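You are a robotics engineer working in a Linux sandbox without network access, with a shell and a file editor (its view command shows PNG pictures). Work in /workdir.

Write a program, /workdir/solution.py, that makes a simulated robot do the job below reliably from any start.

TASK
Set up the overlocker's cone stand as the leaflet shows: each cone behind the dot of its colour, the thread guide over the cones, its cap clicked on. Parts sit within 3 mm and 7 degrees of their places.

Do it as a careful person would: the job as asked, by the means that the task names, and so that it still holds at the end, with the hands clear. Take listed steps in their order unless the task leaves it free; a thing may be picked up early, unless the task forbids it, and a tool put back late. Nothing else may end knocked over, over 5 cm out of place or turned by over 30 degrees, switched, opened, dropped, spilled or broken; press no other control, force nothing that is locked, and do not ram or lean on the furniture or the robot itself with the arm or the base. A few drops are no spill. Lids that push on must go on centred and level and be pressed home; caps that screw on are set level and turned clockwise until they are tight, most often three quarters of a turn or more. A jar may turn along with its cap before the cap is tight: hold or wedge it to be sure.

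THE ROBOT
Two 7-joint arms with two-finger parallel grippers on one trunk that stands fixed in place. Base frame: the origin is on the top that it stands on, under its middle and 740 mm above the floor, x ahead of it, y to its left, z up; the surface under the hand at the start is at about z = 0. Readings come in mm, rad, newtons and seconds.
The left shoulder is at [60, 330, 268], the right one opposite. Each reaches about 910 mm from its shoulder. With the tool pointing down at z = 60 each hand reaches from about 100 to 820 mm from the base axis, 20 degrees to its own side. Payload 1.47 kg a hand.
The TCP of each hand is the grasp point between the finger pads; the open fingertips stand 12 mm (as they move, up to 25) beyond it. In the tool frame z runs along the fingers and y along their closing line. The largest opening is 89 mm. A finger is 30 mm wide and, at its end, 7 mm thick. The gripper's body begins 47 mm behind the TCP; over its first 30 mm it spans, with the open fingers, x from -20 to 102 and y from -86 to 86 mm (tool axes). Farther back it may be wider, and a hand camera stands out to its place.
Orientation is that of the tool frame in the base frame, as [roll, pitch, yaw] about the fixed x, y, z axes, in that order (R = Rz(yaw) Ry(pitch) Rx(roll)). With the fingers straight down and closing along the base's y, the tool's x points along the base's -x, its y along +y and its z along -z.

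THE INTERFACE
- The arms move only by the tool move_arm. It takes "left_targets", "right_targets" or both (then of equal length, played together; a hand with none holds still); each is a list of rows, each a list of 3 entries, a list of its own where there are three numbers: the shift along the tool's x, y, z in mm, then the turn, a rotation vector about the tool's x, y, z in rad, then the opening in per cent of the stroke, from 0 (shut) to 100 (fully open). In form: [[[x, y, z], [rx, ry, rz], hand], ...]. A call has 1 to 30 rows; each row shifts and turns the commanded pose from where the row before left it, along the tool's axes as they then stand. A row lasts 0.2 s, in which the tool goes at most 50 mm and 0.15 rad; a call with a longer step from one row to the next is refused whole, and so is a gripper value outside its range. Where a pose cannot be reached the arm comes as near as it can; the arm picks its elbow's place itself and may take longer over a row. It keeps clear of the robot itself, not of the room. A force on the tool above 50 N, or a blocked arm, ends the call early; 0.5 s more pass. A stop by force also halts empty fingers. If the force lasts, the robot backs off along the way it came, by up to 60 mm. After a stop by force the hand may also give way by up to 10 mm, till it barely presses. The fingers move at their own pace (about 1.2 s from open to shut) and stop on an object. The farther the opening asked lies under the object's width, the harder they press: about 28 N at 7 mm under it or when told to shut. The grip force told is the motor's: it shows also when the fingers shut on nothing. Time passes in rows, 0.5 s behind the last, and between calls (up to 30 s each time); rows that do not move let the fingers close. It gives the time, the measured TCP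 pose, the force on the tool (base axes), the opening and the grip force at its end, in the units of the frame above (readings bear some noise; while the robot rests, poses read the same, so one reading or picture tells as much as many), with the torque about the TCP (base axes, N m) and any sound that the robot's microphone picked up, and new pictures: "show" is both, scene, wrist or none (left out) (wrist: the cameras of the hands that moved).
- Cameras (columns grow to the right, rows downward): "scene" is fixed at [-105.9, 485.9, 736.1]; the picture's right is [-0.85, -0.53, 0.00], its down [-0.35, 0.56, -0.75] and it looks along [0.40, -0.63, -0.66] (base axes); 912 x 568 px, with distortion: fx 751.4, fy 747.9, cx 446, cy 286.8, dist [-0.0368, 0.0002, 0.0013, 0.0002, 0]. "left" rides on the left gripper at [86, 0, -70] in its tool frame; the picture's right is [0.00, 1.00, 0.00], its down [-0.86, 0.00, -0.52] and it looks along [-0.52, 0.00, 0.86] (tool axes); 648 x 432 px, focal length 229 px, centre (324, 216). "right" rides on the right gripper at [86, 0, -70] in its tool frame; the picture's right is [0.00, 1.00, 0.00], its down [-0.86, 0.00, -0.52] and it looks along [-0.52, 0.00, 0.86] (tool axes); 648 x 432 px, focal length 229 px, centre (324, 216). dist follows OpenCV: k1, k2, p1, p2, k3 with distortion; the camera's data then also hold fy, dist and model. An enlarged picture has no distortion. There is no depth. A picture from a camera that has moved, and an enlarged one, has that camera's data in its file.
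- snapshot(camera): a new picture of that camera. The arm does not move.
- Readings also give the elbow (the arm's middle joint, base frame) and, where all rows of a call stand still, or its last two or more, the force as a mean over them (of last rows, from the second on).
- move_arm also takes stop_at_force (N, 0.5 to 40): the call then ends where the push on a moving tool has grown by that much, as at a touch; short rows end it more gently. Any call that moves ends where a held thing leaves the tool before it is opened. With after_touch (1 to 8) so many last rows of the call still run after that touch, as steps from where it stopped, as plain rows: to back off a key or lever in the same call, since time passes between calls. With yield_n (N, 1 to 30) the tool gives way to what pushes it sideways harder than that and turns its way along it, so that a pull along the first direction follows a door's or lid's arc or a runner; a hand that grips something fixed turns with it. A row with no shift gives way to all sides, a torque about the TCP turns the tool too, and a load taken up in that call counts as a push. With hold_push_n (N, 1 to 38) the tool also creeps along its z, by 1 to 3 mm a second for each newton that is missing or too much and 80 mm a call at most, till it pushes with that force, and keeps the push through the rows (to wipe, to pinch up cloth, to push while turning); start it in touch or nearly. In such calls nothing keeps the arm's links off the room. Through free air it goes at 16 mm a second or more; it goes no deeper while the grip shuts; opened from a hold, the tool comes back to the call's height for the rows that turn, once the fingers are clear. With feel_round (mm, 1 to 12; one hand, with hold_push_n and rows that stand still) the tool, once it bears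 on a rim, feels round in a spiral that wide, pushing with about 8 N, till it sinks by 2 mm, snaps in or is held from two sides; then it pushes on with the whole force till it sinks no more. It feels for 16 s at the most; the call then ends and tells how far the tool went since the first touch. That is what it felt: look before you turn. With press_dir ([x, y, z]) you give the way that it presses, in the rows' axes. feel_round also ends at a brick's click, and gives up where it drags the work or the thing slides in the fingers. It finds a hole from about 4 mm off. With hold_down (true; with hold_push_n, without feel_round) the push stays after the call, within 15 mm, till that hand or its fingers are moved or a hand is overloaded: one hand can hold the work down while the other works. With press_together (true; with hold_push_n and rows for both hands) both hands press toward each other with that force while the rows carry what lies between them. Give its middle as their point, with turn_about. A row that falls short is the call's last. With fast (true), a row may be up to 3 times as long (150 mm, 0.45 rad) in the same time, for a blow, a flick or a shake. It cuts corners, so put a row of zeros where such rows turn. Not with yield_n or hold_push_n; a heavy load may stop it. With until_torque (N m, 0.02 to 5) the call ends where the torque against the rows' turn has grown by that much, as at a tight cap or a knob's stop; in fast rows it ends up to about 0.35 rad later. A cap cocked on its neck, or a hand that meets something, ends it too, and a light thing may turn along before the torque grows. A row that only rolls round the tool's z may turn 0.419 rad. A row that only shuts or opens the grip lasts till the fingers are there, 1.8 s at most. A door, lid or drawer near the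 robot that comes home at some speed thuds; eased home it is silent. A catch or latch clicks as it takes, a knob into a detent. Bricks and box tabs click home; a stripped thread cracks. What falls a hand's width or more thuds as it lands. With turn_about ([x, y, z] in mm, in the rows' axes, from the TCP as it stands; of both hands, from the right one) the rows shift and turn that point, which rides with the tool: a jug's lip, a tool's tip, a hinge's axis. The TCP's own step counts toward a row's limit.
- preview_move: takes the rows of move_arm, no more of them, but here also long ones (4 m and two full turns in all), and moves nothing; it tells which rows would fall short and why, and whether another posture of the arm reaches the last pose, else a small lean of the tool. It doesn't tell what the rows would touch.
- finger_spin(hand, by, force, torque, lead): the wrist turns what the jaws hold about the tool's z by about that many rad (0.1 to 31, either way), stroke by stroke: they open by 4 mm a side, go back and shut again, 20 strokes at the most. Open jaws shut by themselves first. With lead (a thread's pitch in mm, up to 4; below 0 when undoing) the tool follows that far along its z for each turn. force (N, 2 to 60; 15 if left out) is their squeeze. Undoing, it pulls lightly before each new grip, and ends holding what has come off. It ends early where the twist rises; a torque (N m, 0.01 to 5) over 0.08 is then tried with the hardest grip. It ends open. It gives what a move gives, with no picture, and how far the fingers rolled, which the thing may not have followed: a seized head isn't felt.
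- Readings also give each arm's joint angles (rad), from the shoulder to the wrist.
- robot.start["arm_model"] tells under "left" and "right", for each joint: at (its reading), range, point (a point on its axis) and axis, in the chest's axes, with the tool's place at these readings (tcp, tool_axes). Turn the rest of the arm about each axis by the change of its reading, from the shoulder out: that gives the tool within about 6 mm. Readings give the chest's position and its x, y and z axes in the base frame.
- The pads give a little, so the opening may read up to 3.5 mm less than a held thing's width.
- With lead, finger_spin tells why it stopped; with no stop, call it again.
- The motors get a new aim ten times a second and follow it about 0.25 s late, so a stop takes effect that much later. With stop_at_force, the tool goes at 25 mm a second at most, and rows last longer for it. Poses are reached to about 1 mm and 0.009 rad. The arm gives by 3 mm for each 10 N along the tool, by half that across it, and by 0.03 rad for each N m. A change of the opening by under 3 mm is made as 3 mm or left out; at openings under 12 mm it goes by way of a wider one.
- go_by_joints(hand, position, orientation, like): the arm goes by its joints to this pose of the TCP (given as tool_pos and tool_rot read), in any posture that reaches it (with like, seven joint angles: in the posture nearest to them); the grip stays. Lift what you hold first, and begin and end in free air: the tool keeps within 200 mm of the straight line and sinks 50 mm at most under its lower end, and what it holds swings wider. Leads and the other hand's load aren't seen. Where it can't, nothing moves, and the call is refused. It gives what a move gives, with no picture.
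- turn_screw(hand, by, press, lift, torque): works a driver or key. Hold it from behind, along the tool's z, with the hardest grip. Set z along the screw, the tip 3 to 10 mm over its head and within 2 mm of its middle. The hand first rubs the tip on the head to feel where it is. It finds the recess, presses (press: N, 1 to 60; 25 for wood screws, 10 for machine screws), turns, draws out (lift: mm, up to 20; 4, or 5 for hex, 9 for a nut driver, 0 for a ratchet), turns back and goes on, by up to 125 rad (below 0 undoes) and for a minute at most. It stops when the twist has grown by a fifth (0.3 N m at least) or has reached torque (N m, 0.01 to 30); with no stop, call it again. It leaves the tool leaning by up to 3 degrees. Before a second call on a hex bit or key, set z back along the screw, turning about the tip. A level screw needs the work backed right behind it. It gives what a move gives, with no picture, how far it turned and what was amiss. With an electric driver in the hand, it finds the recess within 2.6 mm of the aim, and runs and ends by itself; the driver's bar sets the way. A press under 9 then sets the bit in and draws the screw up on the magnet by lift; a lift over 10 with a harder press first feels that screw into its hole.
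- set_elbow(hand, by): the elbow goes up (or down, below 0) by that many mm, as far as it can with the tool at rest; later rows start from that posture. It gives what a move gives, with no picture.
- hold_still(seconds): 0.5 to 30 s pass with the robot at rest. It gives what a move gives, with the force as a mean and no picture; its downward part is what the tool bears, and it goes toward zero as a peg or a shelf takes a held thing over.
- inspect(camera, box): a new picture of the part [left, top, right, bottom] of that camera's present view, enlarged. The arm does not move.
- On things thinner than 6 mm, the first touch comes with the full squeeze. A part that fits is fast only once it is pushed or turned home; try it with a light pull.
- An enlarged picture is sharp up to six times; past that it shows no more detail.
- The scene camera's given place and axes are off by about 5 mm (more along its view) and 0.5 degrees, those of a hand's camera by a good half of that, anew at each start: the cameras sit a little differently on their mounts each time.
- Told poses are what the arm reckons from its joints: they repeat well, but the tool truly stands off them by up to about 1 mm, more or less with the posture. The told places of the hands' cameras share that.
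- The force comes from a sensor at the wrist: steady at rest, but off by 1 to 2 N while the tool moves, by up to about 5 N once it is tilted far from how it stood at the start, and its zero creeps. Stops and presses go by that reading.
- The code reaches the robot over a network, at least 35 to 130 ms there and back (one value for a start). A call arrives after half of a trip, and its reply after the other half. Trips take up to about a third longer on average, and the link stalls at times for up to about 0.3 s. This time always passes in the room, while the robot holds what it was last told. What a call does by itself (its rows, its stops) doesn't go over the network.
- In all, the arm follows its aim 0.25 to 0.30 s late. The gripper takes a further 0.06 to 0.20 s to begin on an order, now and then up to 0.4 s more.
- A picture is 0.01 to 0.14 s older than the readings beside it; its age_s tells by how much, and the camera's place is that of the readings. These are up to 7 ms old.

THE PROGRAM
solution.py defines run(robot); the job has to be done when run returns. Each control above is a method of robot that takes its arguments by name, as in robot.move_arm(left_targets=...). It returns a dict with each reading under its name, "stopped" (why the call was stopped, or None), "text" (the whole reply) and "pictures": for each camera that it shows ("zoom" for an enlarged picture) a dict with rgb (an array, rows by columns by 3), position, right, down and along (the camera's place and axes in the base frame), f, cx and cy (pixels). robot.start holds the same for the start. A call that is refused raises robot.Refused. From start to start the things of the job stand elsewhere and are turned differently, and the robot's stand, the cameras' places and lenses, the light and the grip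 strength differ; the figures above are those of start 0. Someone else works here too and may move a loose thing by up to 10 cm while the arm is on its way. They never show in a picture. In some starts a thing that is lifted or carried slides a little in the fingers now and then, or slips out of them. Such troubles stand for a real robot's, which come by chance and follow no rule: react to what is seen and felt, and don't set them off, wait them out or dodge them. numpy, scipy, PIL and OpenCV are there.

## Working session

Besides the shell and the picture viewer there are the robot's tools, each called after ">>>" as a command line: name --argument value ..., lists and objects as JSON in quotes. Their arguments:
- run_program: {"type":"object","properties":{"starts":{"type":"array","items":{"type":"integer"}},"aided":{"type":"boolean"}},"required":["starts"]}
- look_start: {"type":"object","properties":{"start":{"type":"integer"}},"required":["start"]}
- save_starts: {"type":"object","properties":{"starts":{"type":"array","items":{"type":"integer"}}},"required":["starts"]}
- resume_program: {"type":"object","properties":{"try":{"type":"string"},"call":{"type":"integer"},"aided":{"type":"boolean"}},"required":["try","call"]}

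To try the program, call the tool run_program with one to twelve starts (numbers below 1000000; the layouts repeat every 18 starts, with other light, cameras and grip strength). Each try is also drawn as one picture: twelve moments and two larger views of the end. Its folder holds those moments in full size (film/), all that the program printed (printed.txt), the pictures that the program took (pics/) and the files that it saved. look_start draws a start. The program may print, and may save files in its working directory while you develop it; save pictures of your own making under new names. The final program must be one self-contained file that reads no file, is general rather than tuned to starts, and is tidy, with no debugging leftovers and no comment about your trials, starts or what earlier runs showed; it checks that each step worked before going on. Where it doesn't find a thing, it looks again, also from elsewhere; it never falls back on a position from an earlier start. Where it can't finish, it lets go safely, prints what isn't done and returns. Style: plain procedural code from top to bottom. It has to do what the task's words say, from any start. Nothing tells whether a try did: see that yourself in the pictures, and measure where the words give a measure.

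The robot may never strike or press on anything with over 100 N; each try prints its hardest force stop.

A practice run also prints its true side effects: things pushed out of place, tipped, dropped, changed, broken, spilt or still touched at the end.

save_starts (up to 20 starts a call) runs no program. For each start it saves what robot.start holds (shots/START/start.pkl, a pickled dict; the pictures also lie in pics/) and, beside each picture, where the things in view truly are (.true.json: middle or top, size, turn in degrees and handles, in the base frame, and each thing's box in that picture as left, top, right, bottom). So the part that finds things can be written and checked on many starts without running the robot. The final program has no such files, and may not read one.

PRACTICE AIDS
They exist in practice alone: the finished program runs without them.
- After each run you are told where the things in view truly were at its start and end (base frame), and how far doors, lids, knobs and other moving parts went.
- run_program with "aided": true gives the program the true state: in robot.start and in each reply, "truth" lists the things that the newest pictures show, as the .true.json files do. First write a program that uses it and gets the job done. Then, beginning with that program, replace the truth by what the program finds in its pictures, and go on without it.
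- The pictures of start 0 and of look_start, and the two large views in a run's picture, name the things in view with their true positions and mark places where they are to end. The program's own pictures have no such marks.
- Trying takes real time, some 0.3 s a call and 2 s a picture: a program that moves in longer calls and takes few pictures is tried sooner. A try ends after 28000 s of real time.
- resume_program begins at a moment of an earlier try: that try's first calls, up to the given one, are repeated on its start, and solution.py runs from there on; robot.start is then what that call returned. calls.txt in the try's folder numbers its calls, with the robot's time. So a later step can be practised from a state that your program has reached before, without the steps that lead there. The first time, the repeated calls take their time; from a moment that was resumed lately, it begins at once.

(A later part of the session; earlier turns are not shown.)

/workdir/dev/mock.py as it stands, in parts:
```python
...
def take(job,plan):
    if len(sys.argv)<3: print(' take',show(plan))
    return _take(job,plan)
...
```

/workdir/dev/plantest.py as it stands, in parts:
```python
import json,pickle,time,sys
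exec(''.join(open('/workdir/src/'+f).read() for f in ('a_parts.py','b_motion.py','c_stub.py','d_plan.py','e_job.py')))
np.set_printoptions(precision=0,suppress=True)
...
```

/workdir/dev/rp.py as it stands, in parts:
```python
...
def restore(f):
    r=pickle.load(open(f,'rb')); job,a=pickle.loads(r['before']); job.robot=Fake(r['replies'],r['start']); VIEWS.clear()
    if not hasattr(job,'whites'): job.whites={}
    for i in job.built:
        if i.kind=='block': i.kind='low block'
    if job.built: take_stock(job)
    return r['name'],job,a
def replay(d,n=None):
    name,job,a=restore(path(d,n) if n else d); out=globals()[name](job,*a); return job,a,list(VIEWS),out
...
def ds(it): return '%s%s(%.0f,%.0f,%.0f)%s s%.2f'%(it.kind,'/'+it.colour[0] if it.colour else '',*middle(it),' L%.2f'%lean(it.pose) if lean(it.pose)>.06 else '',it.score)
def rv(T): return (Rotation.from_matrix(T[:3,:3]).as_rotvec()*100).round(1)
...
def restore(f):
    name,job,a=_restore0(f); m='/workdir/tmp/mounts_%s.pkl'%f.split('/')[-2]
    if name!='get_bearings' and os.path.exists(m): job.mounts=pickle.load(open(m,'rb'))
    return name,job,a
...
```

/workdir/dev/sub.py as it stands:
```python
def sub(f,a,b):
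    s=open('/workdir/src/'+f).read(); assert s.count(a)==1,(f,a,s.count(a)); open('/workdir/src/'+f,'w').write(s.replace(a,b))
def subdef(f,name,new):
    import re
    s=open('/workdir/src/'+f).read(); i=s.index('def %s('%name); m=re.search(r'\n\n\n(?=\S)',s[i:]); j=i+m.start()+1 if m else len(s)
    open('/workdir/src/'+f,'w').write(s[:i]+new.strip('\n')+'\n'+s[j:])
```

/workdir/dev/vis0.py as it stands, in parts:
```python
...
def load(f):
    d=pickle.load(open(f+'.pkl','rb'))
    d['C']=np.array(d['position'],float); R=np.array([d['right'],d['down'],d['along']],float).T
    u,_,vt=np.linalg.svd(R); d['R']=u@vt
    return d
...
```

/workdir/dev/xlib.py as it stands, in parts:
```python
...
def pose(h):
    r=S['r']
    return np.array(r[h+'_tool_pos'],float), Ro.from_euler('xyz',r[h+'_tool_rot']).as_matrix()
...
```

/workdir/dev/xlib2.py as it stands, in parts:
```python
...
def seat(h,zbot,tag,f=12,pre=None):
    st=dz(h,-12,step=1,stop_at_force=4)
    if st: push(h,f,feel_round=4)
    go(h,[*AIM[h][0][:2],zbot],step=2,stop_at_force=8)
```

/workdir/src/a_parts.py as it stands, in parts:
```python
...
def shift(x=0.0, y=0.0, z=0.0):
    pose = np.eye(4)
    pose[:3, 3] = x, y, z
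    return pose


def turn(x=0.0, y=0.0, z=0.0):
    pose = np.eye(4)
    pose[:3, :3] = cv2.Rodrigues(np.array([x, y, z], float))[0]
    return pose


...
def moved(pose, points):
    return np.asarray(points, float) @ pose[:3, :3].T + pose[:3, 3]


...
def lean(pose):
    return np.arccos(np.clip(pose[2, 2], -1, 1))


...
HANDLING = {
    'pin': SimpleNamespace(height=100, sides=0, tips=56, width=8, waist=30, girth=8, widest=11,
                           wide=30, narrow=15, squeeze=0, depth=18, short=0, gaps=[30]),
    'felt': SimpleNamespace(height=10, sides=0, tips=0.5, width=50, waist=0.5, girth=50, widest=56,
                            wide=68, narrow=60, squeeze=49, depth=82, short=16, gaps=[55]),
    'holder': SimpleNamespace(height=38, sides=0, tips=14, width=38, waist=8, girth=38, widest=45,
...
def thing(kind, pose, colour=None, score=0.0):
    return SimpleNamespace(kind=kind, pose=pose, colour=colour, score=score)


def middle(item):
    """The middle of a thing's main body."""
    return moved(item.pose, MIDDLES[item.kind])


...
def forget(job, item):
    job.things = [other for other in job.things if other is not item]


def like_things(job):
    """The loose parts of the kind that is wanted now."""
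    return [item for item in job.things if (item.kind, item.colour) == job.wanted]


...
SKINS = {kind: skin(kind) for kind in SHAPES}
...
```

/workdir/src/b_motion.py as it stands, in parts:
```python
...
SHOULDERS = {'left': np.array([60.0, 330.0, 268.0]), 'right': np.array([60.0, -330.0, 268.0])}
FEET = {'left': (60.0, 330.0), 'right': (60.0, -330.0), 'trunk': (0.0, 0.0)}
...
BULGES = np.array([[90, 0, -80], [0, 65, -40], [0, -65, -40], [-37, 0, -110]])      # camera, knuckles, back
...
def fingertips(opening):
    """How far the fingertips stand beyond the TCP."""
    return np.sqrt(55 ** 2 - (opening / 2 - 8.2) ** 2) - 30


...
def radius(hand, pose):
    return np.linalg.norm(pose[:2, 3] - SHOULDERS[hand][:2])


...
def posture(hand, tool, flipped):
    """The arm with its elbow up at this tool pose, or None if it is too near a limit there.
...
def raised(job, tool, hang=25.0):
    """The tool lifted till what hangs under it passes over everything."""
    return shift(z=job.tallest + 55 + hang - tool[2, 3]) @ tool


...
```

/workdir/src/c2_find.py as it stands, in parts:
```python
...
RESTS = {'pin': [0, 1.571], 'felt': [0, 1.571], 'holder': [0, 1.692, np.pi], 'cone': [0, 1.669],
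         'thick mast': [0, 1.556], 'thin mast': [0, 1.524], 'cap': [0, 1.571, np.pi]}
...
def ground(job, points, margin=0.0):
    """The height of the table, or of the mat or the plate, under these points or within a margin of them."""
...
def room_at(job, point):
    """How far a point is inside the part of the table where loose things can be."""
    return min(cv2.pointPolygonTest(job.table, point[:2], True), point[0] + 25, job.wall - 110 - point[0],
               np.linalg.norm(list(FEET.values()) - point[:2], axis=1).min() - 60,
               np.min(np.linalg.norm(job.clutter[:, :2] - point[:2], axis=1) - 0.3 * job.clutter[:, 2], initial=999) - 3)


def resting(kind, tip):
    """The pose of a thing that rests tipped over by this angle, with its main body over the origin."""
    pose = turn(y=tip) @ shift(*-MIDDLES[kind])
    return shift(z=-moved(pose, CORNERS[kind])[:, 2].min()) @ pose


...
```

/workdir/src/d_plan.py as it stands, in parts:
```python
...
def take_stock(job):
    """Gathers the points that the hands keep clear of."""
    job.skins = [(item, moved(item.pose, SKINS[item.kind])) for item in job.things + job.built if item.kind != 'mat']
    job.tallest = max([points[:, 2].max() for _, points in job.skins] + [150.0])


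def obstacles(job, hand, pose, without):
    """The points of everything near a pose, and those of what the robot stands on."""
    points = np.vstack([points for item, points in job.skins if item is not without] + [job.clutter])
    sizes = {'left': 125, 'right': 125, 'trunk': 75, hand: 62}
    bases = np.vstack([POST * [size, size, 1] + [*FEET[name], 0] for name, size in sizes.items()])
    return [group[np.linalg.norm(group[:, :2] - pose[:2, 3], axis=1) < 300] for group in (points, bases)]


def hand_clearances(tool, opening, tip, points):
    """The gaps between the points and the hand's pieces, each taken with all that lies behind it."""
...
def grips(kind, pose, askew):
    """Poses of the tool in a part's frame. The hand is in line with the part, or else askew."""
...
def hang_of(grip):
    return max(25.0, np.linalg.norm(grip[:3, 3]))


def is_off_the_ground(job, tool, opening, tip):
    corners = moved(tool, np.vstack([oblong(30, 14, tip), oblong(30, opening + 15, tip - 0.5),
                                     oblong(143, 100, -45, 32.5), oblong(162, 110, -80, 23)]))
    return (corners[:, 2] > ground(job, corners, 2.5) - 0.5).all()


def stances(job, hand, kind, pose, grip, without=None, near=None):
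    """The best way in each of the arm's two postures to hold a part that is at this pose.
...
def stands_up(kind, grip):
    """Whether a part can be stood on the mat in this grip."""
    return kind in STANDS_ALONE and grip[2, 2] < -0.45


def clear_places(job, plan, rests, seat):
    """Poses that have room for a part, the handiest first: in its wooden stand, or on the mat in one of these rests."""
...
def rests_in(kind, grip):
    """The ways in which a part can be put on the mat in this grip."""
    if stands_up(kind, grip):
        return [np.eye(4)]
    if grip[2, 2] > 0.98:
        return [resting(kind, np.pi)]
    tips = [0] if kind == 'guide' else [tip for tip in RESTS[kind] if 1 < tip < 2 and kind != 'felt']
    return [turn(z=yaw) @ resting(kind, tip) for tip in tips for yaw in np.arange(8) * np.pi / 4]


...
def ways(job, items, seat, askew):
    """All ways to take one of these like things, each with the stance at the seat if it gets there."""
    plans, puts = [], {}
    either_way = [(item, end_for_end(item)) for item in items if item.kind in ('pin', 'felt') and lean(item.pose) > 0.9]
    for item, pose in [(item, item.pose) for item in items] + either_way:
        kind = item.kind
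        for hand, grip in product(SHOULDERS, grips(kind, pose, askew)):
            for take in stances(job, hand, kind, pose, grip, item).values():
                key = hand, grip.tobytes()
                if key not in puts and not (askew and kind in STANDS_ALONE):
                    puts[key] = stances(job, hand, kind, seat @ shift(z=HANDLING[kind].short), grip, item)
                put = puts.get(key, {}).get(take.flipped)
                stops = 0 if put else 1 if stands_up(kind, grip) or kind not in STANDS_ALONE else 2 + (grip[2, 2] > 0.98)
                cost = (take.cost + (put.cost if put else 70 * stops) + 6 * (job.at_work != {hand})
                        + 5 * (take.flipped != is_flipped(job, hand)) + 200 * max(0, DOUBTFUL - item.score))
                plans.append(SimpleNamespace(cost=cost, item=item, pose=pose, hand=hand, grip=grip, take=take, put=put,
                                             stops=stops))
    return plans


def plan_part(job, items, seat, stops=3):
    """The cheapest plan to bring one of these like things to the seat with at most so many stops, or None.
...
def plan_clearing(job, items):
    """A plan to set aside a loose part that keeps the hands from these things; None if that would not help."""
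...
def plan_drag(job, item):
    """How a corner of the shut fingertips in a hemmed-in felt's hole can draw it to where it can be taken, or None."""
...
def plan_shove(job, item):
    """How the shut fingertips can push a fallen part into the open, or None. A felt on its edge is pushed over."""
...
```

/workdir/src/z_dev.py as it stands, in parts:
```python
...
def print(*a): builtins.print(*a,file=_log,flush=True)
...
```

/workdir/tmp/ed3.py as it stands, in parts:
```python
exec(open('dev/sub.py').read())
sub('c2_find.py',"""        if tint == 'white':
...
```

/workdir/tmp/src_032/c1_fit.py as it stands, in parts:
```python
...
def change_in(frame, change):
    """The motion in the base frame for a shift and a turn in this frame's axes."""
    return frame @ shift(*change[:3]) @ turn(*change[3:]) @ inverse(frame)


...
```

```bash
cd /workdir; cat dev/rp.py dev/t_plan.py dev/t_map.py dev/lg.sh
```

```text
"""replay harness: job,args,views=replay('runs/021_start48',29)"""
import pickle,glob,os,sys,time,numpy as np,cv2
from types import SimpleNamespace as NS
np.set_printoptions(precision=1,suppress=True,linewidth=200)
for _f in 'a_parts b_motion c1_fit c2_find c3_look d_plan e_job'.split(): exec(compile(open(f'/workdir/src/{_f}.py').read(),_f,'exec'),globals())
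class Ref(Exception): pass
def unpack(r):
    if r and r.get('pictures'): r=dict(r,pictures={k:dict(p,rgb=cv2.imdecode(p['rgb'],1)) for k,p in r['pictures'].items()})
    return r
class Fake:
    Refused=Ref
    def __init__(s,R,start): s.R=list(R); s.start=unpack(start)
    def __getattr__(s,name):
        def f(**k):
            r=s.R.pop(0)
            if r is None: raise Ref()
            return unpack(r)
        return f
VIEWS=[]; _vo=view_of
def view_of(*a): v=_vo(*a); VIEWS.append(v); return v
def path(d,n): return glob.glob(f'/workdir/runs/{d}/v{n:03d}_*.pkl')[0]
def restore(f):
    r=pickle.load(open(f,'rb')); job,a=pickle.loads(r['before']); job.robot=Fake(r['replies'],r['start']); VIEWS.clear()
    if not hasattr(job,'whites'): job.whites={}
    for i in job.built:
        if i.kind=='block': i.kind='low block'
    if job.built: take_stock(job)
    return r['name'],job,a
def replay(d,n=None):
    name,job,a=restore(path(d,n) if n else d); out=globals()[name](job,*a); return job,a,list(VIEWS),out
def pictures(d,n=None):
    """state before the call and its views, without running it"""
    name,job,a=restore(path(d,n) if n else d); V=[]
    for r in job.robot.R:
        if r and r.get('pictures'):
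            r=unpack(r); h=min(SHOULDERS,key=lambda h:np.linalg.norm(np.array(job.now[h+'_tool_pos'])-list(r['pictures'].values())[0]['position'])); V.append(_vo(job,h,r))
        elif r and 'left_tool_pos' in r: job.now=r
    return job,a,V
def draw(view,items,others=[],img=None,col=(0,255,255)):
    img=view.rgb[...,::-1].copy() if img is None else img
    for it in items:
        p,_=outline(view,it,[o for o in others if o is not it])
        for u in project(view,p)[0]: cv2.circle(img,tuple(int(round(x*16)) for x in u),14,col,-1,cv2.LINE_AA,4)
    return img
def sheet(ims,cols,scale=1,out='/workdir/tmp/m.png'):
    ims=[cv2.resize(im,(int(648*scale),int(432*scale)),interpolation=cv2.INTER_AREA) for im in ims]
    while len(ims)%cols: ims.append(ims[0]*0)
    cv2.imwrite(out,np.vstack([np.hstack(ims[i:i+cols]) for i in range(0,len(ims),cols)]))
def label(im,s): cv2.putText(im,s,(5,26),0,0.9,(255,0,255),2); return im
def ds(it): return '%s%s(%.0f,%.0f,%.0f)%s s%.2f'%(it.kind,'/'+it.colour[0] if it.colour else '',*middle(it),' L%.2f'%lean(it.pose) if lean(it.pose)>.06 else '',it.score)
def rv(T): return (Rotation.from_matrix(T[:3,:3]).as_rotvec()*100).round(1)
_restore0=restore
def restore(f):
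    name,job,a=_restore0(f); m='/workdir/tmp/mounts_%s.pkl'%f.split('/')[-2]
    if name!='get_bearings' and os.path.exists(m): job.mounts=pickle.load(open(m,'rb'))
    return name,job,a
_restore1=restore
def restore(f):
    name,job,a=_restore1(f)
    if name!='get_bearings' and not getattr(job,'wall',None): job.wall=job.plate.pose[0,3]+481; job.mat.pose=job.plate.pose@shift(75,0,0); job.mat.pose[2,3]=0
    return name,job,a
_restore2=restore
def restore(f):
    name,job,a=_restore2(f)
    if name=='get_bearings': job.wall=np.inf
    return name,job,a
_restore3=restore
def restore(f):
    name,job,a=_restore3(f); m='/workdir/tmp/clutter_%s.pkl'%f.split('/')[-2]
    if name!='get_bearings' and os.path.exists(m): job.clutter=pickle.load(open(m,'rb'))
    return name,job,a
exec(open('/workdir/dev/rp.py').read())
def show(plan): return ' '.join(map(str,(ds(plan.item),plan.hand,'cost %.0f'%plan.cost,'flip',plan.take.flipped,'put' if plan.put else 'stop %s L%.1f'%(plan.stop[:3,3],lean(plan.stop)),'toollean %.2f pitch %.2f'%(np.pi-lean(plan.take.tool),np.arctan2(-plan.grip[0,2],-plan.grip[2,2]))))) if plan else 'NONE'
for arg in sys.argv[1:]:
  d,ns=arg.split(':')
  for n in map(int,ns.split(',')):
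    job,a,V,out=replay(d,n); items=like_things(job); t=time.time(); job.barred=[]
    print(d,n,[ds(i) for i in items]); items=[i for i in items if lean(i.pose)>.1 or i.pose[2,3]>25] or items
    p=plan_part(job,items,job.seat); print('  ',show(p),'%.1f'%(time.time()-t))
    if not p and items and items[0].kind=='felt':
        forget(job,items[0]); take_stock(job); q=(plan_shove if lean(items[0].pose)>1.2 else plan_drag)(job,items[0]); print('   drag',q and (q.hand,q.way,q.cost)); job.things.append(items[0]); take_stock(job)
    while not p:
        q=plan_clearing(job,items); print('   clear',show(q),'%.1f'%(time.time()-t))
        if not q: break
        q.item.pose=q.stop; take_stock(job); p=plan_part(job,items,job.seat); print('  ',show(p))
"""top view of the job's model: t_map.py DIR:n ..."""
exec(open('/workdir/dev/rp.py').read())
def topmap(job,extra=[]):
    im=np.full((700,1050,3),255,np.uint8); c=job.plate.pose[:2,3]
    P=lambda p:np.c_[525-(p[:,1]-c[1])*1.0,450-(p[:,0]-c[0])*1.0]
    for it in sorted(job.built+job.things,key=lambda i:middle(i)[2]):
        col=(0,0,255) if (it.kind,it.colour)==job.wanted and any(it is t for t in job.things) else (0,0,0)
        for rings,_ in SHAPES[it.kind]:
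            cv2.polylines(im,[cv2.convexHull(P(moved(it.pose,np.vstack(rings))).astype(np.int32))],True,col,1)
    for p,z in zip(P(job.clutter),job.clutter[:,2]): cv2.circle(im,tuple(p.astype(int)),2,(255,int(z),0),-1)
    for f in FEET.values(): cv2.circle(im,tuple(P(np.array([f]))[0].astype(int)),62,(0,160,0),1)
    y=int(450-(job.wall-c[0])); cv2.line(im,(0,y),(1050,y),(0,0,0)); cv2.line(im,(0,y+140),(1050,y+140),(180,180,180))
    return im
if __name__=='__main__':
  ims=[]
  for arg in sys.argv[1:]:
    d,n=arg.split(':'); job,a,V,out=replay(d,int(n)); ims.append(label(topmap(job),d))
  sheet(ims,2,1.3)
#!/bin/bash
# lg.sh DIR FROM-PATTERN [lines] [width]
grep -v '^   #' /workdir/runs/$1/log.txt | sed -n "/$2/,\$p" | grep -v 'measure_seat\|measure_grip\|look_again \[[0-9]*s\] $\|REFUSED' | sed 's/ d \[[^]]*\] r \[[^]]*\]//; s/toollean/tl/; s/flip False //; s/flip True/FL/; s/  */ /g; s/measure_//' | cut -c1-${4:-190} | head -${3:-40}
```

```bash
cd /workdir; export OMP_NUM_THREADS=1 OPENBLAS_NUM_THREADS=1; python3 dev/t_map.py 034_start158:42 034_start165:117; grep -n 'v001' runs/034_start158/log.txt | cut -c1-900
```

```text
35:  v001 get_bearings [62s] +cone/r(323,144,60) s0.68 +cone/b(423,245,60) s0.54 +cone/g(324,246,60) s0.57 +cone/y(411,157,60) s0.60 +holder(437,-391,28) s0.61 +holder(362,-518,28) s0.61 +holder(424,-314,28) s0.54 +holder(363,-331,28) s0.51 +guide(387,-100,26) s0.64 +felt(248,-448,14) s0.65 +felt(355,-405,14) s0.61 +felt(99,-463,5) s0.58 +felt(180,-327,11) L0.25 s0.56 +thick mast(408,65,76) s0.62 +thin mast(358,-254,52) s0.49 +pin(233,168,59) s0.57 +pin(233,116,59) s0.55 +pin(233,220,59) s0.52 +pin(233,272,59) s0.48 +cap(425,-491,19) s0.53 BUILT mat(333,-101,4) s0.35 plate(251,-100,20) s0.46 rack(233,195,19) s0.54 tall block(408,65,24) s0.58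 low block(357,-255,21) s0.62 rests(437,-100,15) s0.00 ('red', 'blue', 'green', 'yellow') {'left': array([-1.8,  0.2,  2.9]), 'right': array([ 0.1,  0.2, -0.4])}
```

View /workdir/tmp/m.png

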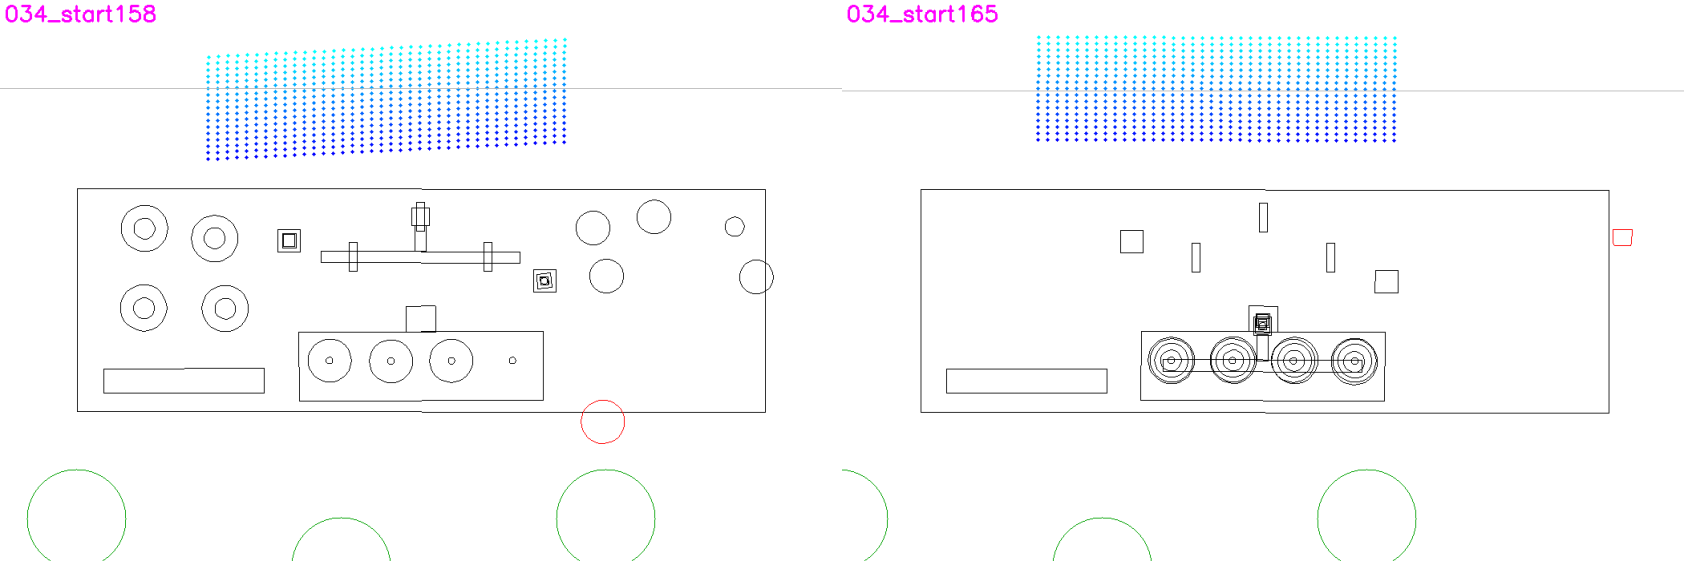

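```bash
cd /workdir; export OMP_NUM_THREADS=1 OPENBLAS_NUM_THREADS=1; cat > tmp/t158.py <<'E'
exec(open('/workdir/dev/rp.py').read())
job,a,V,out=replay('034_start158',42); it=like_things(job)[0]; job.barred=[]
print(it.pose.round(2))
from collections import Counter
for askew in (False,True):
  for grip in grips('felt',it.pose,askew):
    c=Counter()
    for spin in np.linspace(0,2*np.pi,36,endpoint=False):
        tool=it.pose@turn(z=spin)@grip
        if tool[2,2]>-.4 or abs(tool[2,1])>.55: c['lean']+=1; continue
        b=np.linalg.norm(moved(tool, BULGES)[:, :2] - FEET['right'], axis=1).min()
        if b<97: c['bulge']+=1; continue
        arms=[f for f in (False,True) if posture('right',tool,f)]
        if not arms: c['posture']+=1; continue
        arms=[f for f in arms if posture('right',raised(job,tool,hang_of(grip)),f)]
        if not arms: c['high']+=1; continue
        if not is_off_the_ground(job,tool,60,fingertips(50)): c['ground']+=1; continue
        pts,bases=obstacles(job,'right',it.pose,it)
        g=[hand_clearances(tool,60,fingertips(50),p).min() for p in (pts,bases)]
        c['ok' if min(g)>1 else 'gap']+=1
    print(askew,np.arctan2(-grip[0,2],-grip[2,2]).round(2),dict(c), {k:round(v.cost) for k,v in stances(job,'right','felt',it.pose,grip,it).items()})
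E
python3 tmp/t158.py
```

```text
[[   1.    -0.    -0.3  183. ]
 [   0.     1.    -0.  -326.6]
 [   0.3    0.     1.     7.1]
 [   0.     0.     0.     1. ]]
False -0.0 {'bulge': 36} {}
True 0.3 {'bulge': 36} {}
True -0.3 {'bulge': 36} {}
True 0.55 {'bulge': 36} {}
True -0.55 {'bulge': 27, 'posture': 9} {}
True 0.8 {'bulge': 36} {}
True -0.8 {'bulge': 25, 'posture': 3, 'ground': 4, 'ok': 4} {False: 11}
```

```bash
cd /workdir; export OMP_NUM_THREADS=1 OPENBLAS_NUM_THREADS=1; python3 dev/t_plan.py 034_start158:40,42,43; cat >> tmp/t158.py <<'E'
for n in (40,42,43):
    job,a,V,out=replay('034_start158',n); it=like_things(job)[0]
    print(n,ds(it),rv(it.pose),[(round(p.cost),p.hand,p.take.flipped,p.stops) for p in ways(job,[it],job.seat,True)])
E
python3 tmp/t158.py | tail -3
```

```text
034_start158 40 ['felt(180,-328,11) L0.25 s0.39']
   NONE 1.2
   drag None
   clear NONE 1.4
034_start158 42 ['felt(182,-327,12) L0.28 s0.60']
   NONE 1.1
   drag None
   clear NONE 1.3
034_start158 43 ['felt(180,-328,11) L0.25 s0.39']
   NONE 1.2
   drag None
   clear NONE 1.4
40 felt(180,-328,11) L0.25 s0.39 [  1.7 -25.1   0.9] [(99, 'right', False, 1)]
42 felt(182,-327,12) L0.28 s0.60 [  3.3 -27.5   1.1] [(87, 'right', False, 1)]
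43 felt(180,-328,11) L0.25 s0.39 [  1.1 -25.4   1. ] [(99, 'right', False, 1)]
```

```bash
cd /workdir; export OMP_NUM_THREADS=1 OPENBLAS_NUM_THREADS=1; cat > tmp/t158.py <<'E'
exec(open('/workdir/dev/rp.py').read())
job,a,V,out=replay('034_start158',42); it=like_things(job)[0]; job.barred=[]
plan=ways(job,[it],job.seat,True)[0]
print(plan.grip.round(2))
for pose,put in clear_places(job,plan,rests_in('felt',plan.grip),job.seat):
    w=ways(job,[thing('felt',pose,score=1)],job.seat,False)
    print(pose[:3,3],put.cost,[(round(p.cost),p.hand,p.take.flipped,p.stops) for p in w])
for h in SHOULDERS: print(h,{k:v.cost for k,v in stances(job,h,'felt',job.seat@shift(z=16),next(grips('felt',job.seat,False))).items()})
E
python3 tmp/t158.py
```

```text
[[-0.7  0.   0.7 -7. ]
 [ 0.   1.   0.   0. ]
 [-0.7  0.  -0.7 26.9]
 [ 0.   0.   0.   1. ]]
left {False: np.float64(6.914345479440118)}
right {True: np.float64(4.249830625508611)}
```

```bash
cd /workdir; ls shots | head -30 | tr '\n' ' '; python3 - <<'E'
import json,glob
for s in (14,32,3,21):
    T={}
    for f in glob.glob(f'/workdir/shots/{s}/pics/*.true.json'):
        d=json.load(open(f)); d=d if isinstance(d,list) else d.get('things',d)
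        for t in d:
            if 'felt' in t['name'] or 'cap' in t['name']: T[tuple(t['centre'])]=t['name'][:4],t.get('tilt')
    print(s,T)
E
ls runs | sed 's/.*start//' | sort -n | uniq | awk '{c[$1%18]=c[$1%18]" "$1} END{for(i=0;i<18;i++)print i":"c[i]}'
```

```text
0 1 10 11 12 13 14 15 16 17 2 3 4 5 6 7 8 9 14 {(179.0, -328.0, 11.0): ('felt', 14), (247.0, -450.0, 14.0): ('felt', 0), (354.0, -407.0, 14.0): ('felt', 0)}
32 {}
3 {(253.0, -477.0, 14.0): ('felt', 0), (126.0, -497.0, 5.0): ('felt', 0), (109.0, -623.0, 5.0): ('felt', 0), (332.0, -503.0, 14.0): ('felt', 0)}
21 {}
0: 0 18 36 54 72 108 144 162
1: 55 73 91 109 127 145 163
2: 38 56 74 128 146 164
3: 3 57 75 93 111 147 165
4: 22 58 76 94 130 148
5: 23 59 77 95 113 149
6: 24 60 78 96 132 150
7: 7 25 43 79 97 115 151
8: 44 62 80 134 152
9: 27 63 117 153
10: 64 100 136 154
11: 11 29 47 65 83 155
12: 48 66 120 156
13: 49 103 139 157
14: 14 32 68 158
15: 51 69 141 159
16: 16 52 142 160
17: 53 125 143 161
```

```bash
cd /workdir; export OMP_NUM_THREADS=1 OPENBLAS_NUM_THREADS=1; cp -r src tmp/src_034; python3 - <<'E'
exec(open('dev/sub.py').read())
sub('d_plan.py','''    """The ways in which a part can be put on the mat in this grip."""
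    if stands_up(kind, grip):
        return [np.eye(4)]
    if grip[2, 2] > 0.98:
        return [resting(kind, np.pi)]
    tips = [0] if kind == 'guide' else [tip for tip in RESTS[kind] if 1 < tip < 2 and kind != 'felt']
''','''    """The ways in which a part can be put on the mat in this grip: a little tipped where the camera would touch down."""
    if stands_up(kind, grip) and (kind == 'cone' or grip[2, 0] > -0.65):
        return [np.eye(4)]
    if grip[2, 2] > 0.98:
        return [resting(kind, np.pi)]
    tips = ([0.3] if stands_up(kind, grip) else [0] if kind == 'guide'
            else [tip for tip in RESTS[kind] if 1 < tip < 2 and kind != 'felt'])
''')
sub('d_plan.py',"2 + (grip[2, 2] > 0.98)","2 + int(grip[2, 2] > 0.98)")
E
python3 dev/t_plan.py 034_start158:40,42,43; cat dev/mock.py
```

```text
034_start158 40 ['felt(180,-328,11) L0.25 s0.39']
   felt(180,-328,11) L0.25 s0.39 right cost 99 flip False stop [ 266.5 -329.9   16.4] L0.3 toollean 0.56 pitch -0.80 1.8
034_start158 42 ['felt(182,-327,12) L0.28 s0.60']
   felt(182,-327,12) L0.28 s0.60 right cost 87 flip False stop [ 266.5 -329.9   16.4] L0.3 toollean 0.54 pitch -0.80 1.8
034_start158 43 ['felt(180,-328,11) L0.25 s0.39']
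   felt(180,-328,11) L0.25 s0.39 right cost 99 flip False stop [ 266.5 -329.9   16.4] L0.3 toollean 0.55 pitch -0.80 1.9
"""kinematic mock with stubbed vision: mock.py START [cover KIND N]"""
import sys,os,pickle,json,time,numpy as np
from scipy.spatial.transform import Rotation as Ro
for f in 'a_parts b_motion c1_fit c2_find c3_look d_plan e_job'.split(): exec(compile(open(f'/workdir/src/{f}.py').read(),f,'exec'),globals())
np.set_printoptions(precision=1,suppress=True,linewidth=200)
NAMES={'spool pin':'pin','felt cushion':'felt','cone holder':'holder'}
def start_of(i):
    s=pickle.load(open(f'/workdir/shots/{i}/start.pkl','rb'))
    s['truth']=sum([json.load(open(f'/workdir/shots/{i}/pics/000_{c}.true.json'))['things'] for c in ('scene','left','right')],[]); return s
class R:
    Refused=KeyError
    def __init__(x,s): x.start=s; x.cur=dict(s,stopped=None,text=''); x.job=None
    def go_by_joints(x,hand,position,orientation,like):
        x.cur=dict(x.cur,**{hand+'_tool_pos':position,hand+'_tool_rot':orientation,hand+'_joint angles':like}); return x.cur
    def move_arm(x,**k):
        h='left' if 'left_targets' in k else 'right'; p=np.array(x.cur[h+'_tool_pos']); M=Ro.from_euler('xyz',x.cur[h+'_tool_rot']).as_matrix()
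        assert len(k[h+'_targets'])<=30
        for d,r,o in k[h+'_targets']:
            assert np.linalg.norm(d)<=50 and np.linalg.norm(r)<=.15 and 0<=o<=100
            p=p+M@d; M=M@Ro.from_rotvec(r).as_matrix()
        json.dumps(k)
        x.cur=dict(x.cur,**{h+'_tool_pos':list(p),h+'_tool_rot':list(Ro.from_matrix(M).as_euler('xyz')),h+'_grip_width':max(o*.892,HANDLING[x.job.wanted[0]].width if x.job.wanted else 0),h+'_gripper_force':20,'heard':'snap'}); return x.cur
    def hold_still(x,**k): return x.cur
    def preview_move(x,**k): return {'text':'every row is in reach'}
def get_bearings(job):
    job.robot.job=job; truth=job.robot.start['truth']; pins=[t['centre'] for t in truth if t['name']=='spool pin']
    x=pins[0][0]; y=[p[1] for p in pins]; y0=min((0,50,100,150,200,300),key=lambda d:sum(min(abs(v-d-17-52*k) for k in range(4)) for v in y))
    job.plate=thing('plate',shift(x+25,y0-200,9)); job.mat=thing('mat',shift(x+100.8,y0-200,0)); job.dots=COLOURS
    job.built+=[job.mat,job.plate,thing('rack',shift(x,y0+95,9)),thing('tall block',shift(x+175,y0-35,9)),thing('low block',shift(x+125,y0-355,9)),thing('rests',shift(x+205,y0-200,9))]
    job.clutter=np.array([[x+288+d,y0+v,30+2*d] for d in range(0,60,15) for v in range(-400,1,15)],float)
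    job.things+=[thing('thick mast',shift(x+175,y0-35,9)),thing('thin mast',shift(x+125,y0-355,9)),thing('guide',shift(x+205,y0-200,21)),thing('cap',shift(x+190,y0-560,9))]+[thing('pin',shift(x,y0+17+52*k,9)) for k in range(4)]
    for t in truth:
        k=NAMES.get(t['name'],'cone' if 'overlock cone' in t['name'] else None)
        if k and k!='pin':
            o=thing(k,shift(*t['centre'])@shift(z=-HANDLING[k].height/2),t['name'].split()[0] if k=='cone' else None)
            if not any(p.kind==k and apart(p.pose,o.pose)<10 for p in job.things): job.things.append(o)
    for k,c,n in PARTS:
        for j in range(n-sum((t.kind,t.colour)==(k,c) for t in job.things)): job.things.append(thing(k,shift(x+160,y0-480+j*60+(k=='holder')*520,9),c))
    job.wall=job.plate.pose[0,3]+481
    for t in job.things: t.score=.6
    take_stock(job)
look_again=measure_loose=sits=lambda *a:True
measure_grip=measure_seat=look_around=survey=lambda *a:None
_take=take
def show(plan): return ' '.join(map(str,(plan.item.kind,middle(plan.item),'L%.1f h%.1f'%(lean(plan.item.pose),heading(plan.item.pose)),plan.hand,'cost %.0f'%plan.cost,'flip',plan.take.flipped,'put' if plan.put else 'stop %s L%.1f'%(plan.stop[:3,3],lean(plan.stop)),'toollean %.2f pitch %.2f'%(np.pi-lean(plan.take.tool),np.arctan2(-plan.grip[0,2],-plan.grip[2,2])))))
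def take(job,plan):
    if len(sys.argv)<3: print(' take',show(plan))
    return _take(job,plan)
_fit=fit_part; TM=[]
def fit_part(job,kind,slot):
    if len(sys.argv)>2 and kind in sys.argv[2].split(',') and slot==(2 if kind in('pin','holder','cone','felt') else 0):
        rng=np.random.default_rng(1); col=job.dots[slot] if kind=='cone' else None; seat=seat_of(job,kind,slot); job.barred=[]
        it=[t for t in job.things if (t.kind,t.colour)==(kind,col)][0]; keep=it.pose; res=[]
        while len(res)<int(sys.argv[3]):
            p=np.array([job.plate.pose[0,3]+rng.uniform(-160,230),job.plate.pose[1,3]+rng.uniform(-450,450),0]); p[2]=ground(job,p[None])[0]
            tip=rng.choice([t for t in RESTS.get(kind,[0]) if t>1] or [0]); it.pose=shift(*p)@turn(z=rng.uniform(0,6.3))@resting(kind,tip); take_stock(job)
            P=moved(it.pose,SKINS[kind]); O=np.vstack([q for i,q in job.skins if i is not it]+[POST*[62,62,1]+[60,y,0] for y in(330,-330)])[::3]
            if np.linalg.norm(P[::4,None,:2]-O[:,:2],axis=2).min()<4 or np.ptp(ground(job,P))>0 or min(radius(h,it.pose) for h in SHOULDERS)<70: continue
            t=time.time(); take_stock(job); plan=plan_part(job,[it],seat); res.append("none" if not plan else plan.stops); TM.append(time.time()-t)
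            if not plan or len(sys.argv)>4: print('  %.1fs'%(time.time()-t),show(plan) if plan else ('NONE',kind,middle(it),'L%.1f h%.1f'%(lean(it.pose),heading(it.pose)),'gap %.0f'%np.linalg.norm(P[::4,None,:2]-O[:,:2],axis=2).min()))
        print(kind,{k:res.count(k) for k in set(res)},"tmax %.0f"%max(TM)); it.pose=keep
    if sys.argv[2:3]==['plate'] and (kind,slot)==('felt',2):
        rng=np.random.default_rng(2); seat=job.seat=seat_of(job,kind,slot); job.barred=[]; it=[t for t in job.things if t.kind==kind][0]; res=[]; forget(job,it); take_stock(job)
        while len(res)<int(sys.argv[3]):
            x,y=rng.uniform(-45,35),rng.uniform(-40,150)
            if min(np.hypot(x,y-s) for s in SLOTS)<31.5 or np.hypot(max(0,36-x),max(0,abs(y)-18))<27.5: continue
            it.pose=job.plate.pose@shift(x,y,22); land(job,it); t=time.time(); plan=plan_part(job,[it],seat); d=None if plan else plan_drag(job,it)
            res.append('take%d'%plan.stops if plan else 'drag' if d else 'none')
            if not plan: print('%.0f %.0f z%.0f'%(x,y,it.pose[2,3]),res[-1],(d.hand,d.way,round(d.cost),round(np.pi-lean(d.take.tool),2)) if d else '','%.1fs'%(time.time()-t))
        print({k:res.count(k) for k in set(res)}); sys.exit()
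    return _fit(job,kind,slot)
t=time.time(); run(R(start_of(int(sys.argv[1])))); print('%.0fs'%(time.time()-t))
```

```bash
cd /workdir; export OMP_NUM_THREADS=1 OPENBLAS_NUM_THREADS=1; cat > dev/t_mc.py <<'E'
"""planner coverage for nudged parts: t_mc.py KIND N DIR..."""
exec(open('/workdir/dev/rp.py').read())
kind,N=sys.argv[1],int(sys.argv[2]); rng=np.random.default_rng(int(time.time()))
def drop(job,it,xy,tip):
    base=shift(*xy,40)@turn(z=rng.uniform(0,6.3))@resting(it.kind,tip); best=None
    for ax in ([1,0,0],[0,1,0]):
        for a in np.linspace(-.45,.45,19):
            t=thing(it.kind,change_in(shift(*middle(thing(it.kind,base))),(0,0,0,*np.array(ax)*a))@base)
            P=moved(t.pose,SKINS[it.kind]); t.pose=shift(z=(ground(job,P)-P[:,2]).max())@t.pose
            if best is None or middle(t)[2]+abs(a)<best[0]: best=middle(t)[2]+abs(a),t.pose
    it.pose=best[1]
res=[]
for d in sys.argv[3:]:
    states=[]
    for f in sorted(glob.glob(f'/workdir/runs/{d}/v*_look_again.pkl')):
        _,job,a=restore(f)
        if job.wanted[0]==kind: states.append(f)
    for k in range(N if states else 0):
        _,job,a=restore(states[rng.integers(len(states))]); it=a[0].item; job.barred=[]
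        if not any(it is t for t in job.things): continue
        c=middle(it)[:2]; tip=1.571 if 0.9<lean(it.pose)<2.3 else 0
        for _ in range(200):
            ang=rng.uniform(0,6.3); xy=c+rng.uniform(30,100)*np.array([np.cos(ang),np.sin(ang)])
            r=HANDLING[kind].width/2+6
            O=np.vstack([q for i,q in job.skins if i is not it])
            if np.linalg.norm(O[:,:2]-xy,axis=1).min()>r+4 and min(np.linalg.norm(xy-f) for f in FEET.values())>r+62 and room_at(job,np.r_[xy,0])>20: break
        drop(job,it,xy,tip); it.score=.6; take_stock(job); t=time.time()
        plan=plan_part(job,[it],job.seat); how='take%d'%plan.stops if plan else None
        if not how and kind=='felt':
            forget(job,it); take_stock(job); how=plan_drag(job,it) and 'drag'; job.things.append(it); take_stock(job)
        if not how: how=plan_clearing(job,[it]) and 'clear'
        if not how and tip:
            forget(job,it); take_stock(job); how=plan_shove(job,it) and 'shove'
        res.append(how or 'none')
        if not how: print(d,ds(it),'r %.0f'%min(radius(h,it.pose) for h in SHOULDERS),'plate',job.plate.pose[:2,3],'%.0fs'%(time.time()-t),flush=True)
print(kind,{k:res.count(k) for k in set(res)})
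E
time python3 dev/t_mc.py felt 25 $(ls runs | grep '^03[34]')
```

```text
034_start162 felt(68,-425,5) s0.60 r 95 plate [ 206.6 -200.4] 0s
felt {'take1': 56, 'none': 1, 'take0': 341, 'drag': 2}
real	1m32.487s
user	1m19.329s
sys	0m12.399s
```

```bash
cd /workdir; export OMP_NUM_THREADS=1 OPENBLAS_NUM_THREADS=1; time python3 dev/t_mc.py holder 10 $(ls runs | grep '^03[34]'); time python3 dev/t_mc.py cone 10 $(ls runs | grep '^03[34]');  time python3 dev/t_mc.py cap 10 $(ls runs | grep '^03[0234]')
```

```text
033_start156 holder(163,-291,19) s0.60 r 110 plate [ 257.5 -199.9] 1s
033_start156 holder(136,-268,19) s0.60 r 99 plate [ 257.5 -199.9] 1s
033_start156 holder(162,-277,19) s0.60 r 115 plate [ 257.5 -199.9] 1s
033_start156 holder(178,-244,24) L0.25 s0.60 r 150 plate [ 257.5 -199.9] 1s
033_start156 holder(164,-292,19) s0.60 r 111 plate [ 257.5 -199.9] 1s
033_start156 holder(152,-286,19) s0.60 r 102 plate [ 257.5 -199.9] 0s
holder {'take2': 7, 'take0': 120, 'take1': 17, 'none': 6}
cone {'take1': 11, 'take0': 139}
cap {'take2': 12, 'take1': 55, 'take0': 123}
real	1m22.841s
user	1m4.459s
sys	0m18.161s

real	0m48.513s
user	0m40.951s
sys	0m7.498s

real	1m42.991s
user	1m25.947s
sys	0m15.963s
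```

```bash
cd /workdir; sed -n '/== pin 1/,/== pin 2/p' runs/034_start161/log.txt | cut -c1-200 | head -70
```

```text
== pin 1 real 384 cpu 59
 take pin(232,67,58) s0.56 right cost 15 flip True put toollean 0.01 pitch -0.00 
   #86 151s r J [231.4  68.4 252.7] F [-0.5  0.2  0.1] w 30.0 0.1  [ 1.   0.4  0.3  1.5  3.  -1.3 -0.3]  
  v007 look_again [0s] 
   #89 153s r m [232.4  67.1 183.4] F [-0.2 -0.2  0.2] w 30.0 0.0    
  v008 measure_loose [0s] pin(232,68,58) s0.69 d [ 0.2 -1.  -0. ] r [-0.2  0.3  0.1] True
   #91 154s r m [232.2  68.5 144.9] F [ 0.  -0.4 -0.1] w 30.0 0.1    
   #92 157s r m [231.7  68.1  88.9] F [ 0.1 -0.2  0.2] w 30.0 0.1 [6]   
   #93 158s r m [231.7  68.   88.7] F [ 0.  -0.2  0.3] w 7.9 21.9    
   #95 162s r m [232.   68.2 117.2] F [ 0.1 -0.3 -0.5] w 7.9 22.0 [12]   
   #97 163s r m [231.5  68.1 309.2] F [-0.1  0.1 -0.4] w 7.9 21.9    
#98 REFUSED go_by_joints it found no way there; nothing moved [ 258.1 -238.3  308.8]
   #99 165s r J [231.9  68.3 308.2] F [ 0.3  0.1 -0.3] w 7.9 22.1  [ 1.2  0.4  0.1  1.3  2.9 -1.5 -0.1]  
   #100 166s r J [279.3 -42.5 308.9] F [0.4 0.1 0.3] w 7.9 21.8  [ 1.1  0.1 -0.1  1.7  2.9 -1.4  0.6]  
   #101 168s r J [ 286.3 -148.6  309.1] F [ 0.3  0.1 -0.1] w 7.9 21.8  [ 0.8 -0.1  0.   2.   2.9 -1.3  1.2]  
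   #102 169s r J [ 257.8 -238.8  308.5] F [ 0.4  0.  -0.1] w 7.9 22.0  [ 0.7 -0.4 -0.   2.2  2.9 -1.4  1.9]  
   #103 170s r J [ 258.1 -238.5  308.7] F [-0.4 -0.5 -0.1] w 7.9 21.4  [ 0.7 -0.4 -0.2  2.2  3.1 -1.3  1.8]  
   #104 173s r m [ 258.7 -238.5  140.9] F [ 0.1 -0.4 -0.4] w 7.9 21.8    
  v009 measure_grip [0s] d [-0.7  0.1  0.8] r [-0.  -2.1 -0. ] s0.42
  v010 measure_seat [0s] d [-0.5  0.5 -0. ] r [-0.  -0.   0.1] s['0.80']
   #107 174s r m [ 257.8 -238.7  117.4] F [ 0.  -0.4 -0.2] w 7.9 21.5    
   #108 176s r m [ 258.3 -238.5  110.5] F [ 0.2 -0.2  0.3] w 7.9 22.3 [5]  stopped in row 7 (right hand): touch; the  
   #109 193s r m [ 258.  -238.2  107.4] F [-2.9  0.6  9. ] w 7.9 22.2 [9, 4]   {'the right tool went since the first touch': [-0.4, 0.2, -3.1]}
   #110 194s r m [ 257.9 -238.3  137.6] F [ 0.7 -0.3 -0.3] w 7.9 22.0    
   #111 194s r m [ 257.8 -238.6  139.9] F [-0.1 -0.4 -0.4] w 7.9 22.0    
  v011 measure_grip [0s] d [-2.  -0.1  1. ] r [-0.   2.4 -0. ] s0.42
  v012 measure_seat [0s] d [ 0.1  0.2 -0. ] r [-0.  -0.   0.1] s['0.77']
   #114 196s r m [ 258.5 -240.9  116.4] F [ 0.  -0.4 -0.3] w 7.9 21.7    
   #115 198s r m [ 259.3 -240.6  107.6] F [-0.2 -0.3  0.4] w 7.9 21.5 [5]  stopped in row 8 (right hand): touch; the  
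   #116 215s r m [ 260.1 -241.2  104.7] F [-2.1  0.3  8.9] w 7.9 21.8 [9, 4]   {'the right tool went since the first touch': [0.5, -0.7, -3.0]}
   #117 216s r m [ 260.  -240.8  104.7] F [-0.1 -0.3 -0.5] w 7.9 22.0 [5]  stopped in row 2 (right hand): touch; the  
   #118 217s r m [ 260.5 -241.5  101.9] F [-1.9 -1.3  8.9] w 7.9 21.8 [10, 2]   
   #119 218s r m [ 260.5 -241.2  100.9] F [ 0.  -0.3 -0.4] w 7.9 22.1 [5]  stopped in row 1 (right hand): touch; the  
   #120 220s r m [ 259.8 -241.2   99.8] F [-0.4 -0.6  7.3] w 7.9 22.1 [10, 2]   
   #121 221s r m [ 259.9 -241.1   99.4] F [ 0.  -0.3 -0.5] w 7.9 21.8 [5]  stopped in row 2 (right hand): touch; the  
   #122 222s r m [ 260.2 -240.8   99.2] F [-0.4 -0.7  8. ] w 7.9 21.9 [10, 2]   
   #123 223s r m [ 260.1 -240.8   99.3] F [-0.3 -0.4  0.6] w 7.9 21.6 [5]  stopped in row 2 (right hand): touch; the  
   #124 224s r m [ 260.2 -241.1   99.2] F [-0.8 -0.6  8.2] w 7.9 21.8 [10, 2]   
   #125 225s r m [ 259.4 -241.4  129.3] F [-0.2 -0.4 -0.6] w 7.9 22.3    
pin 2: it does not go into its seat
   #127 227s r m [ 260.2 -241.4  306.5] F [-0.1 -0.5 -0.5] w 7.9 21.8    
   #128 228s r J [ 257.  -240.3  306.7] F [0.1 0.  0. ] w 7.9 22.0  [ 0.7 -0.4 -0.2  2.2  3.1 -1.3  2.3]  
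   #129 230s r m [ 257.4 -240.   139.2] F [-0.3 -0.6 -0.5] w 7.9 21.9    
  v013 measure_grip [0s] d [ 0.6 -0.3  7.8] r [-0.1  2.8 -0. ] s0.48
  v014 measure_seat [0s] d [ 0.7 -0.4 -0. ] r [ 0.   0.  -0.1] s['0.81']
   #132 232s r m [ 257.7 -239.9  109. ] F [-0.2 -0.4 -0.2] w 7.9 21.8    
   #133 235s r m [ 257.8 -239.5   89.6] F [-1.3 -0.8 -0.6] w 7.9 21.9 [5]   
   #134 237s r m [ 257.5 -239.8   81.1] F [-0.5 -0.5  0.6] w 7.9 22.4 [5]  stopped in row 7 (right hand): touch; the  
   #135 238s r m [ 257.5 -239.8   81.1] F [-0.2 -0.3 -0.1] w 30.0 0.0    
   #136 240s r m [ 257.1 -240.4  177.1] F [-0.3 -0.4 -0.2] w 30.0 0.1    
  v015 sits [0s] pin(258,-238,62) s0.66 d [-0.3  0.1 -0. ] r [-0.5 -0.4  0. ] True
   #139 241s r m [ 258.1 -240.   252.8] F [-0.2 -0.3 -0.2] w 30.0 0.1    
== pin 2 real 622 cpu 61
```

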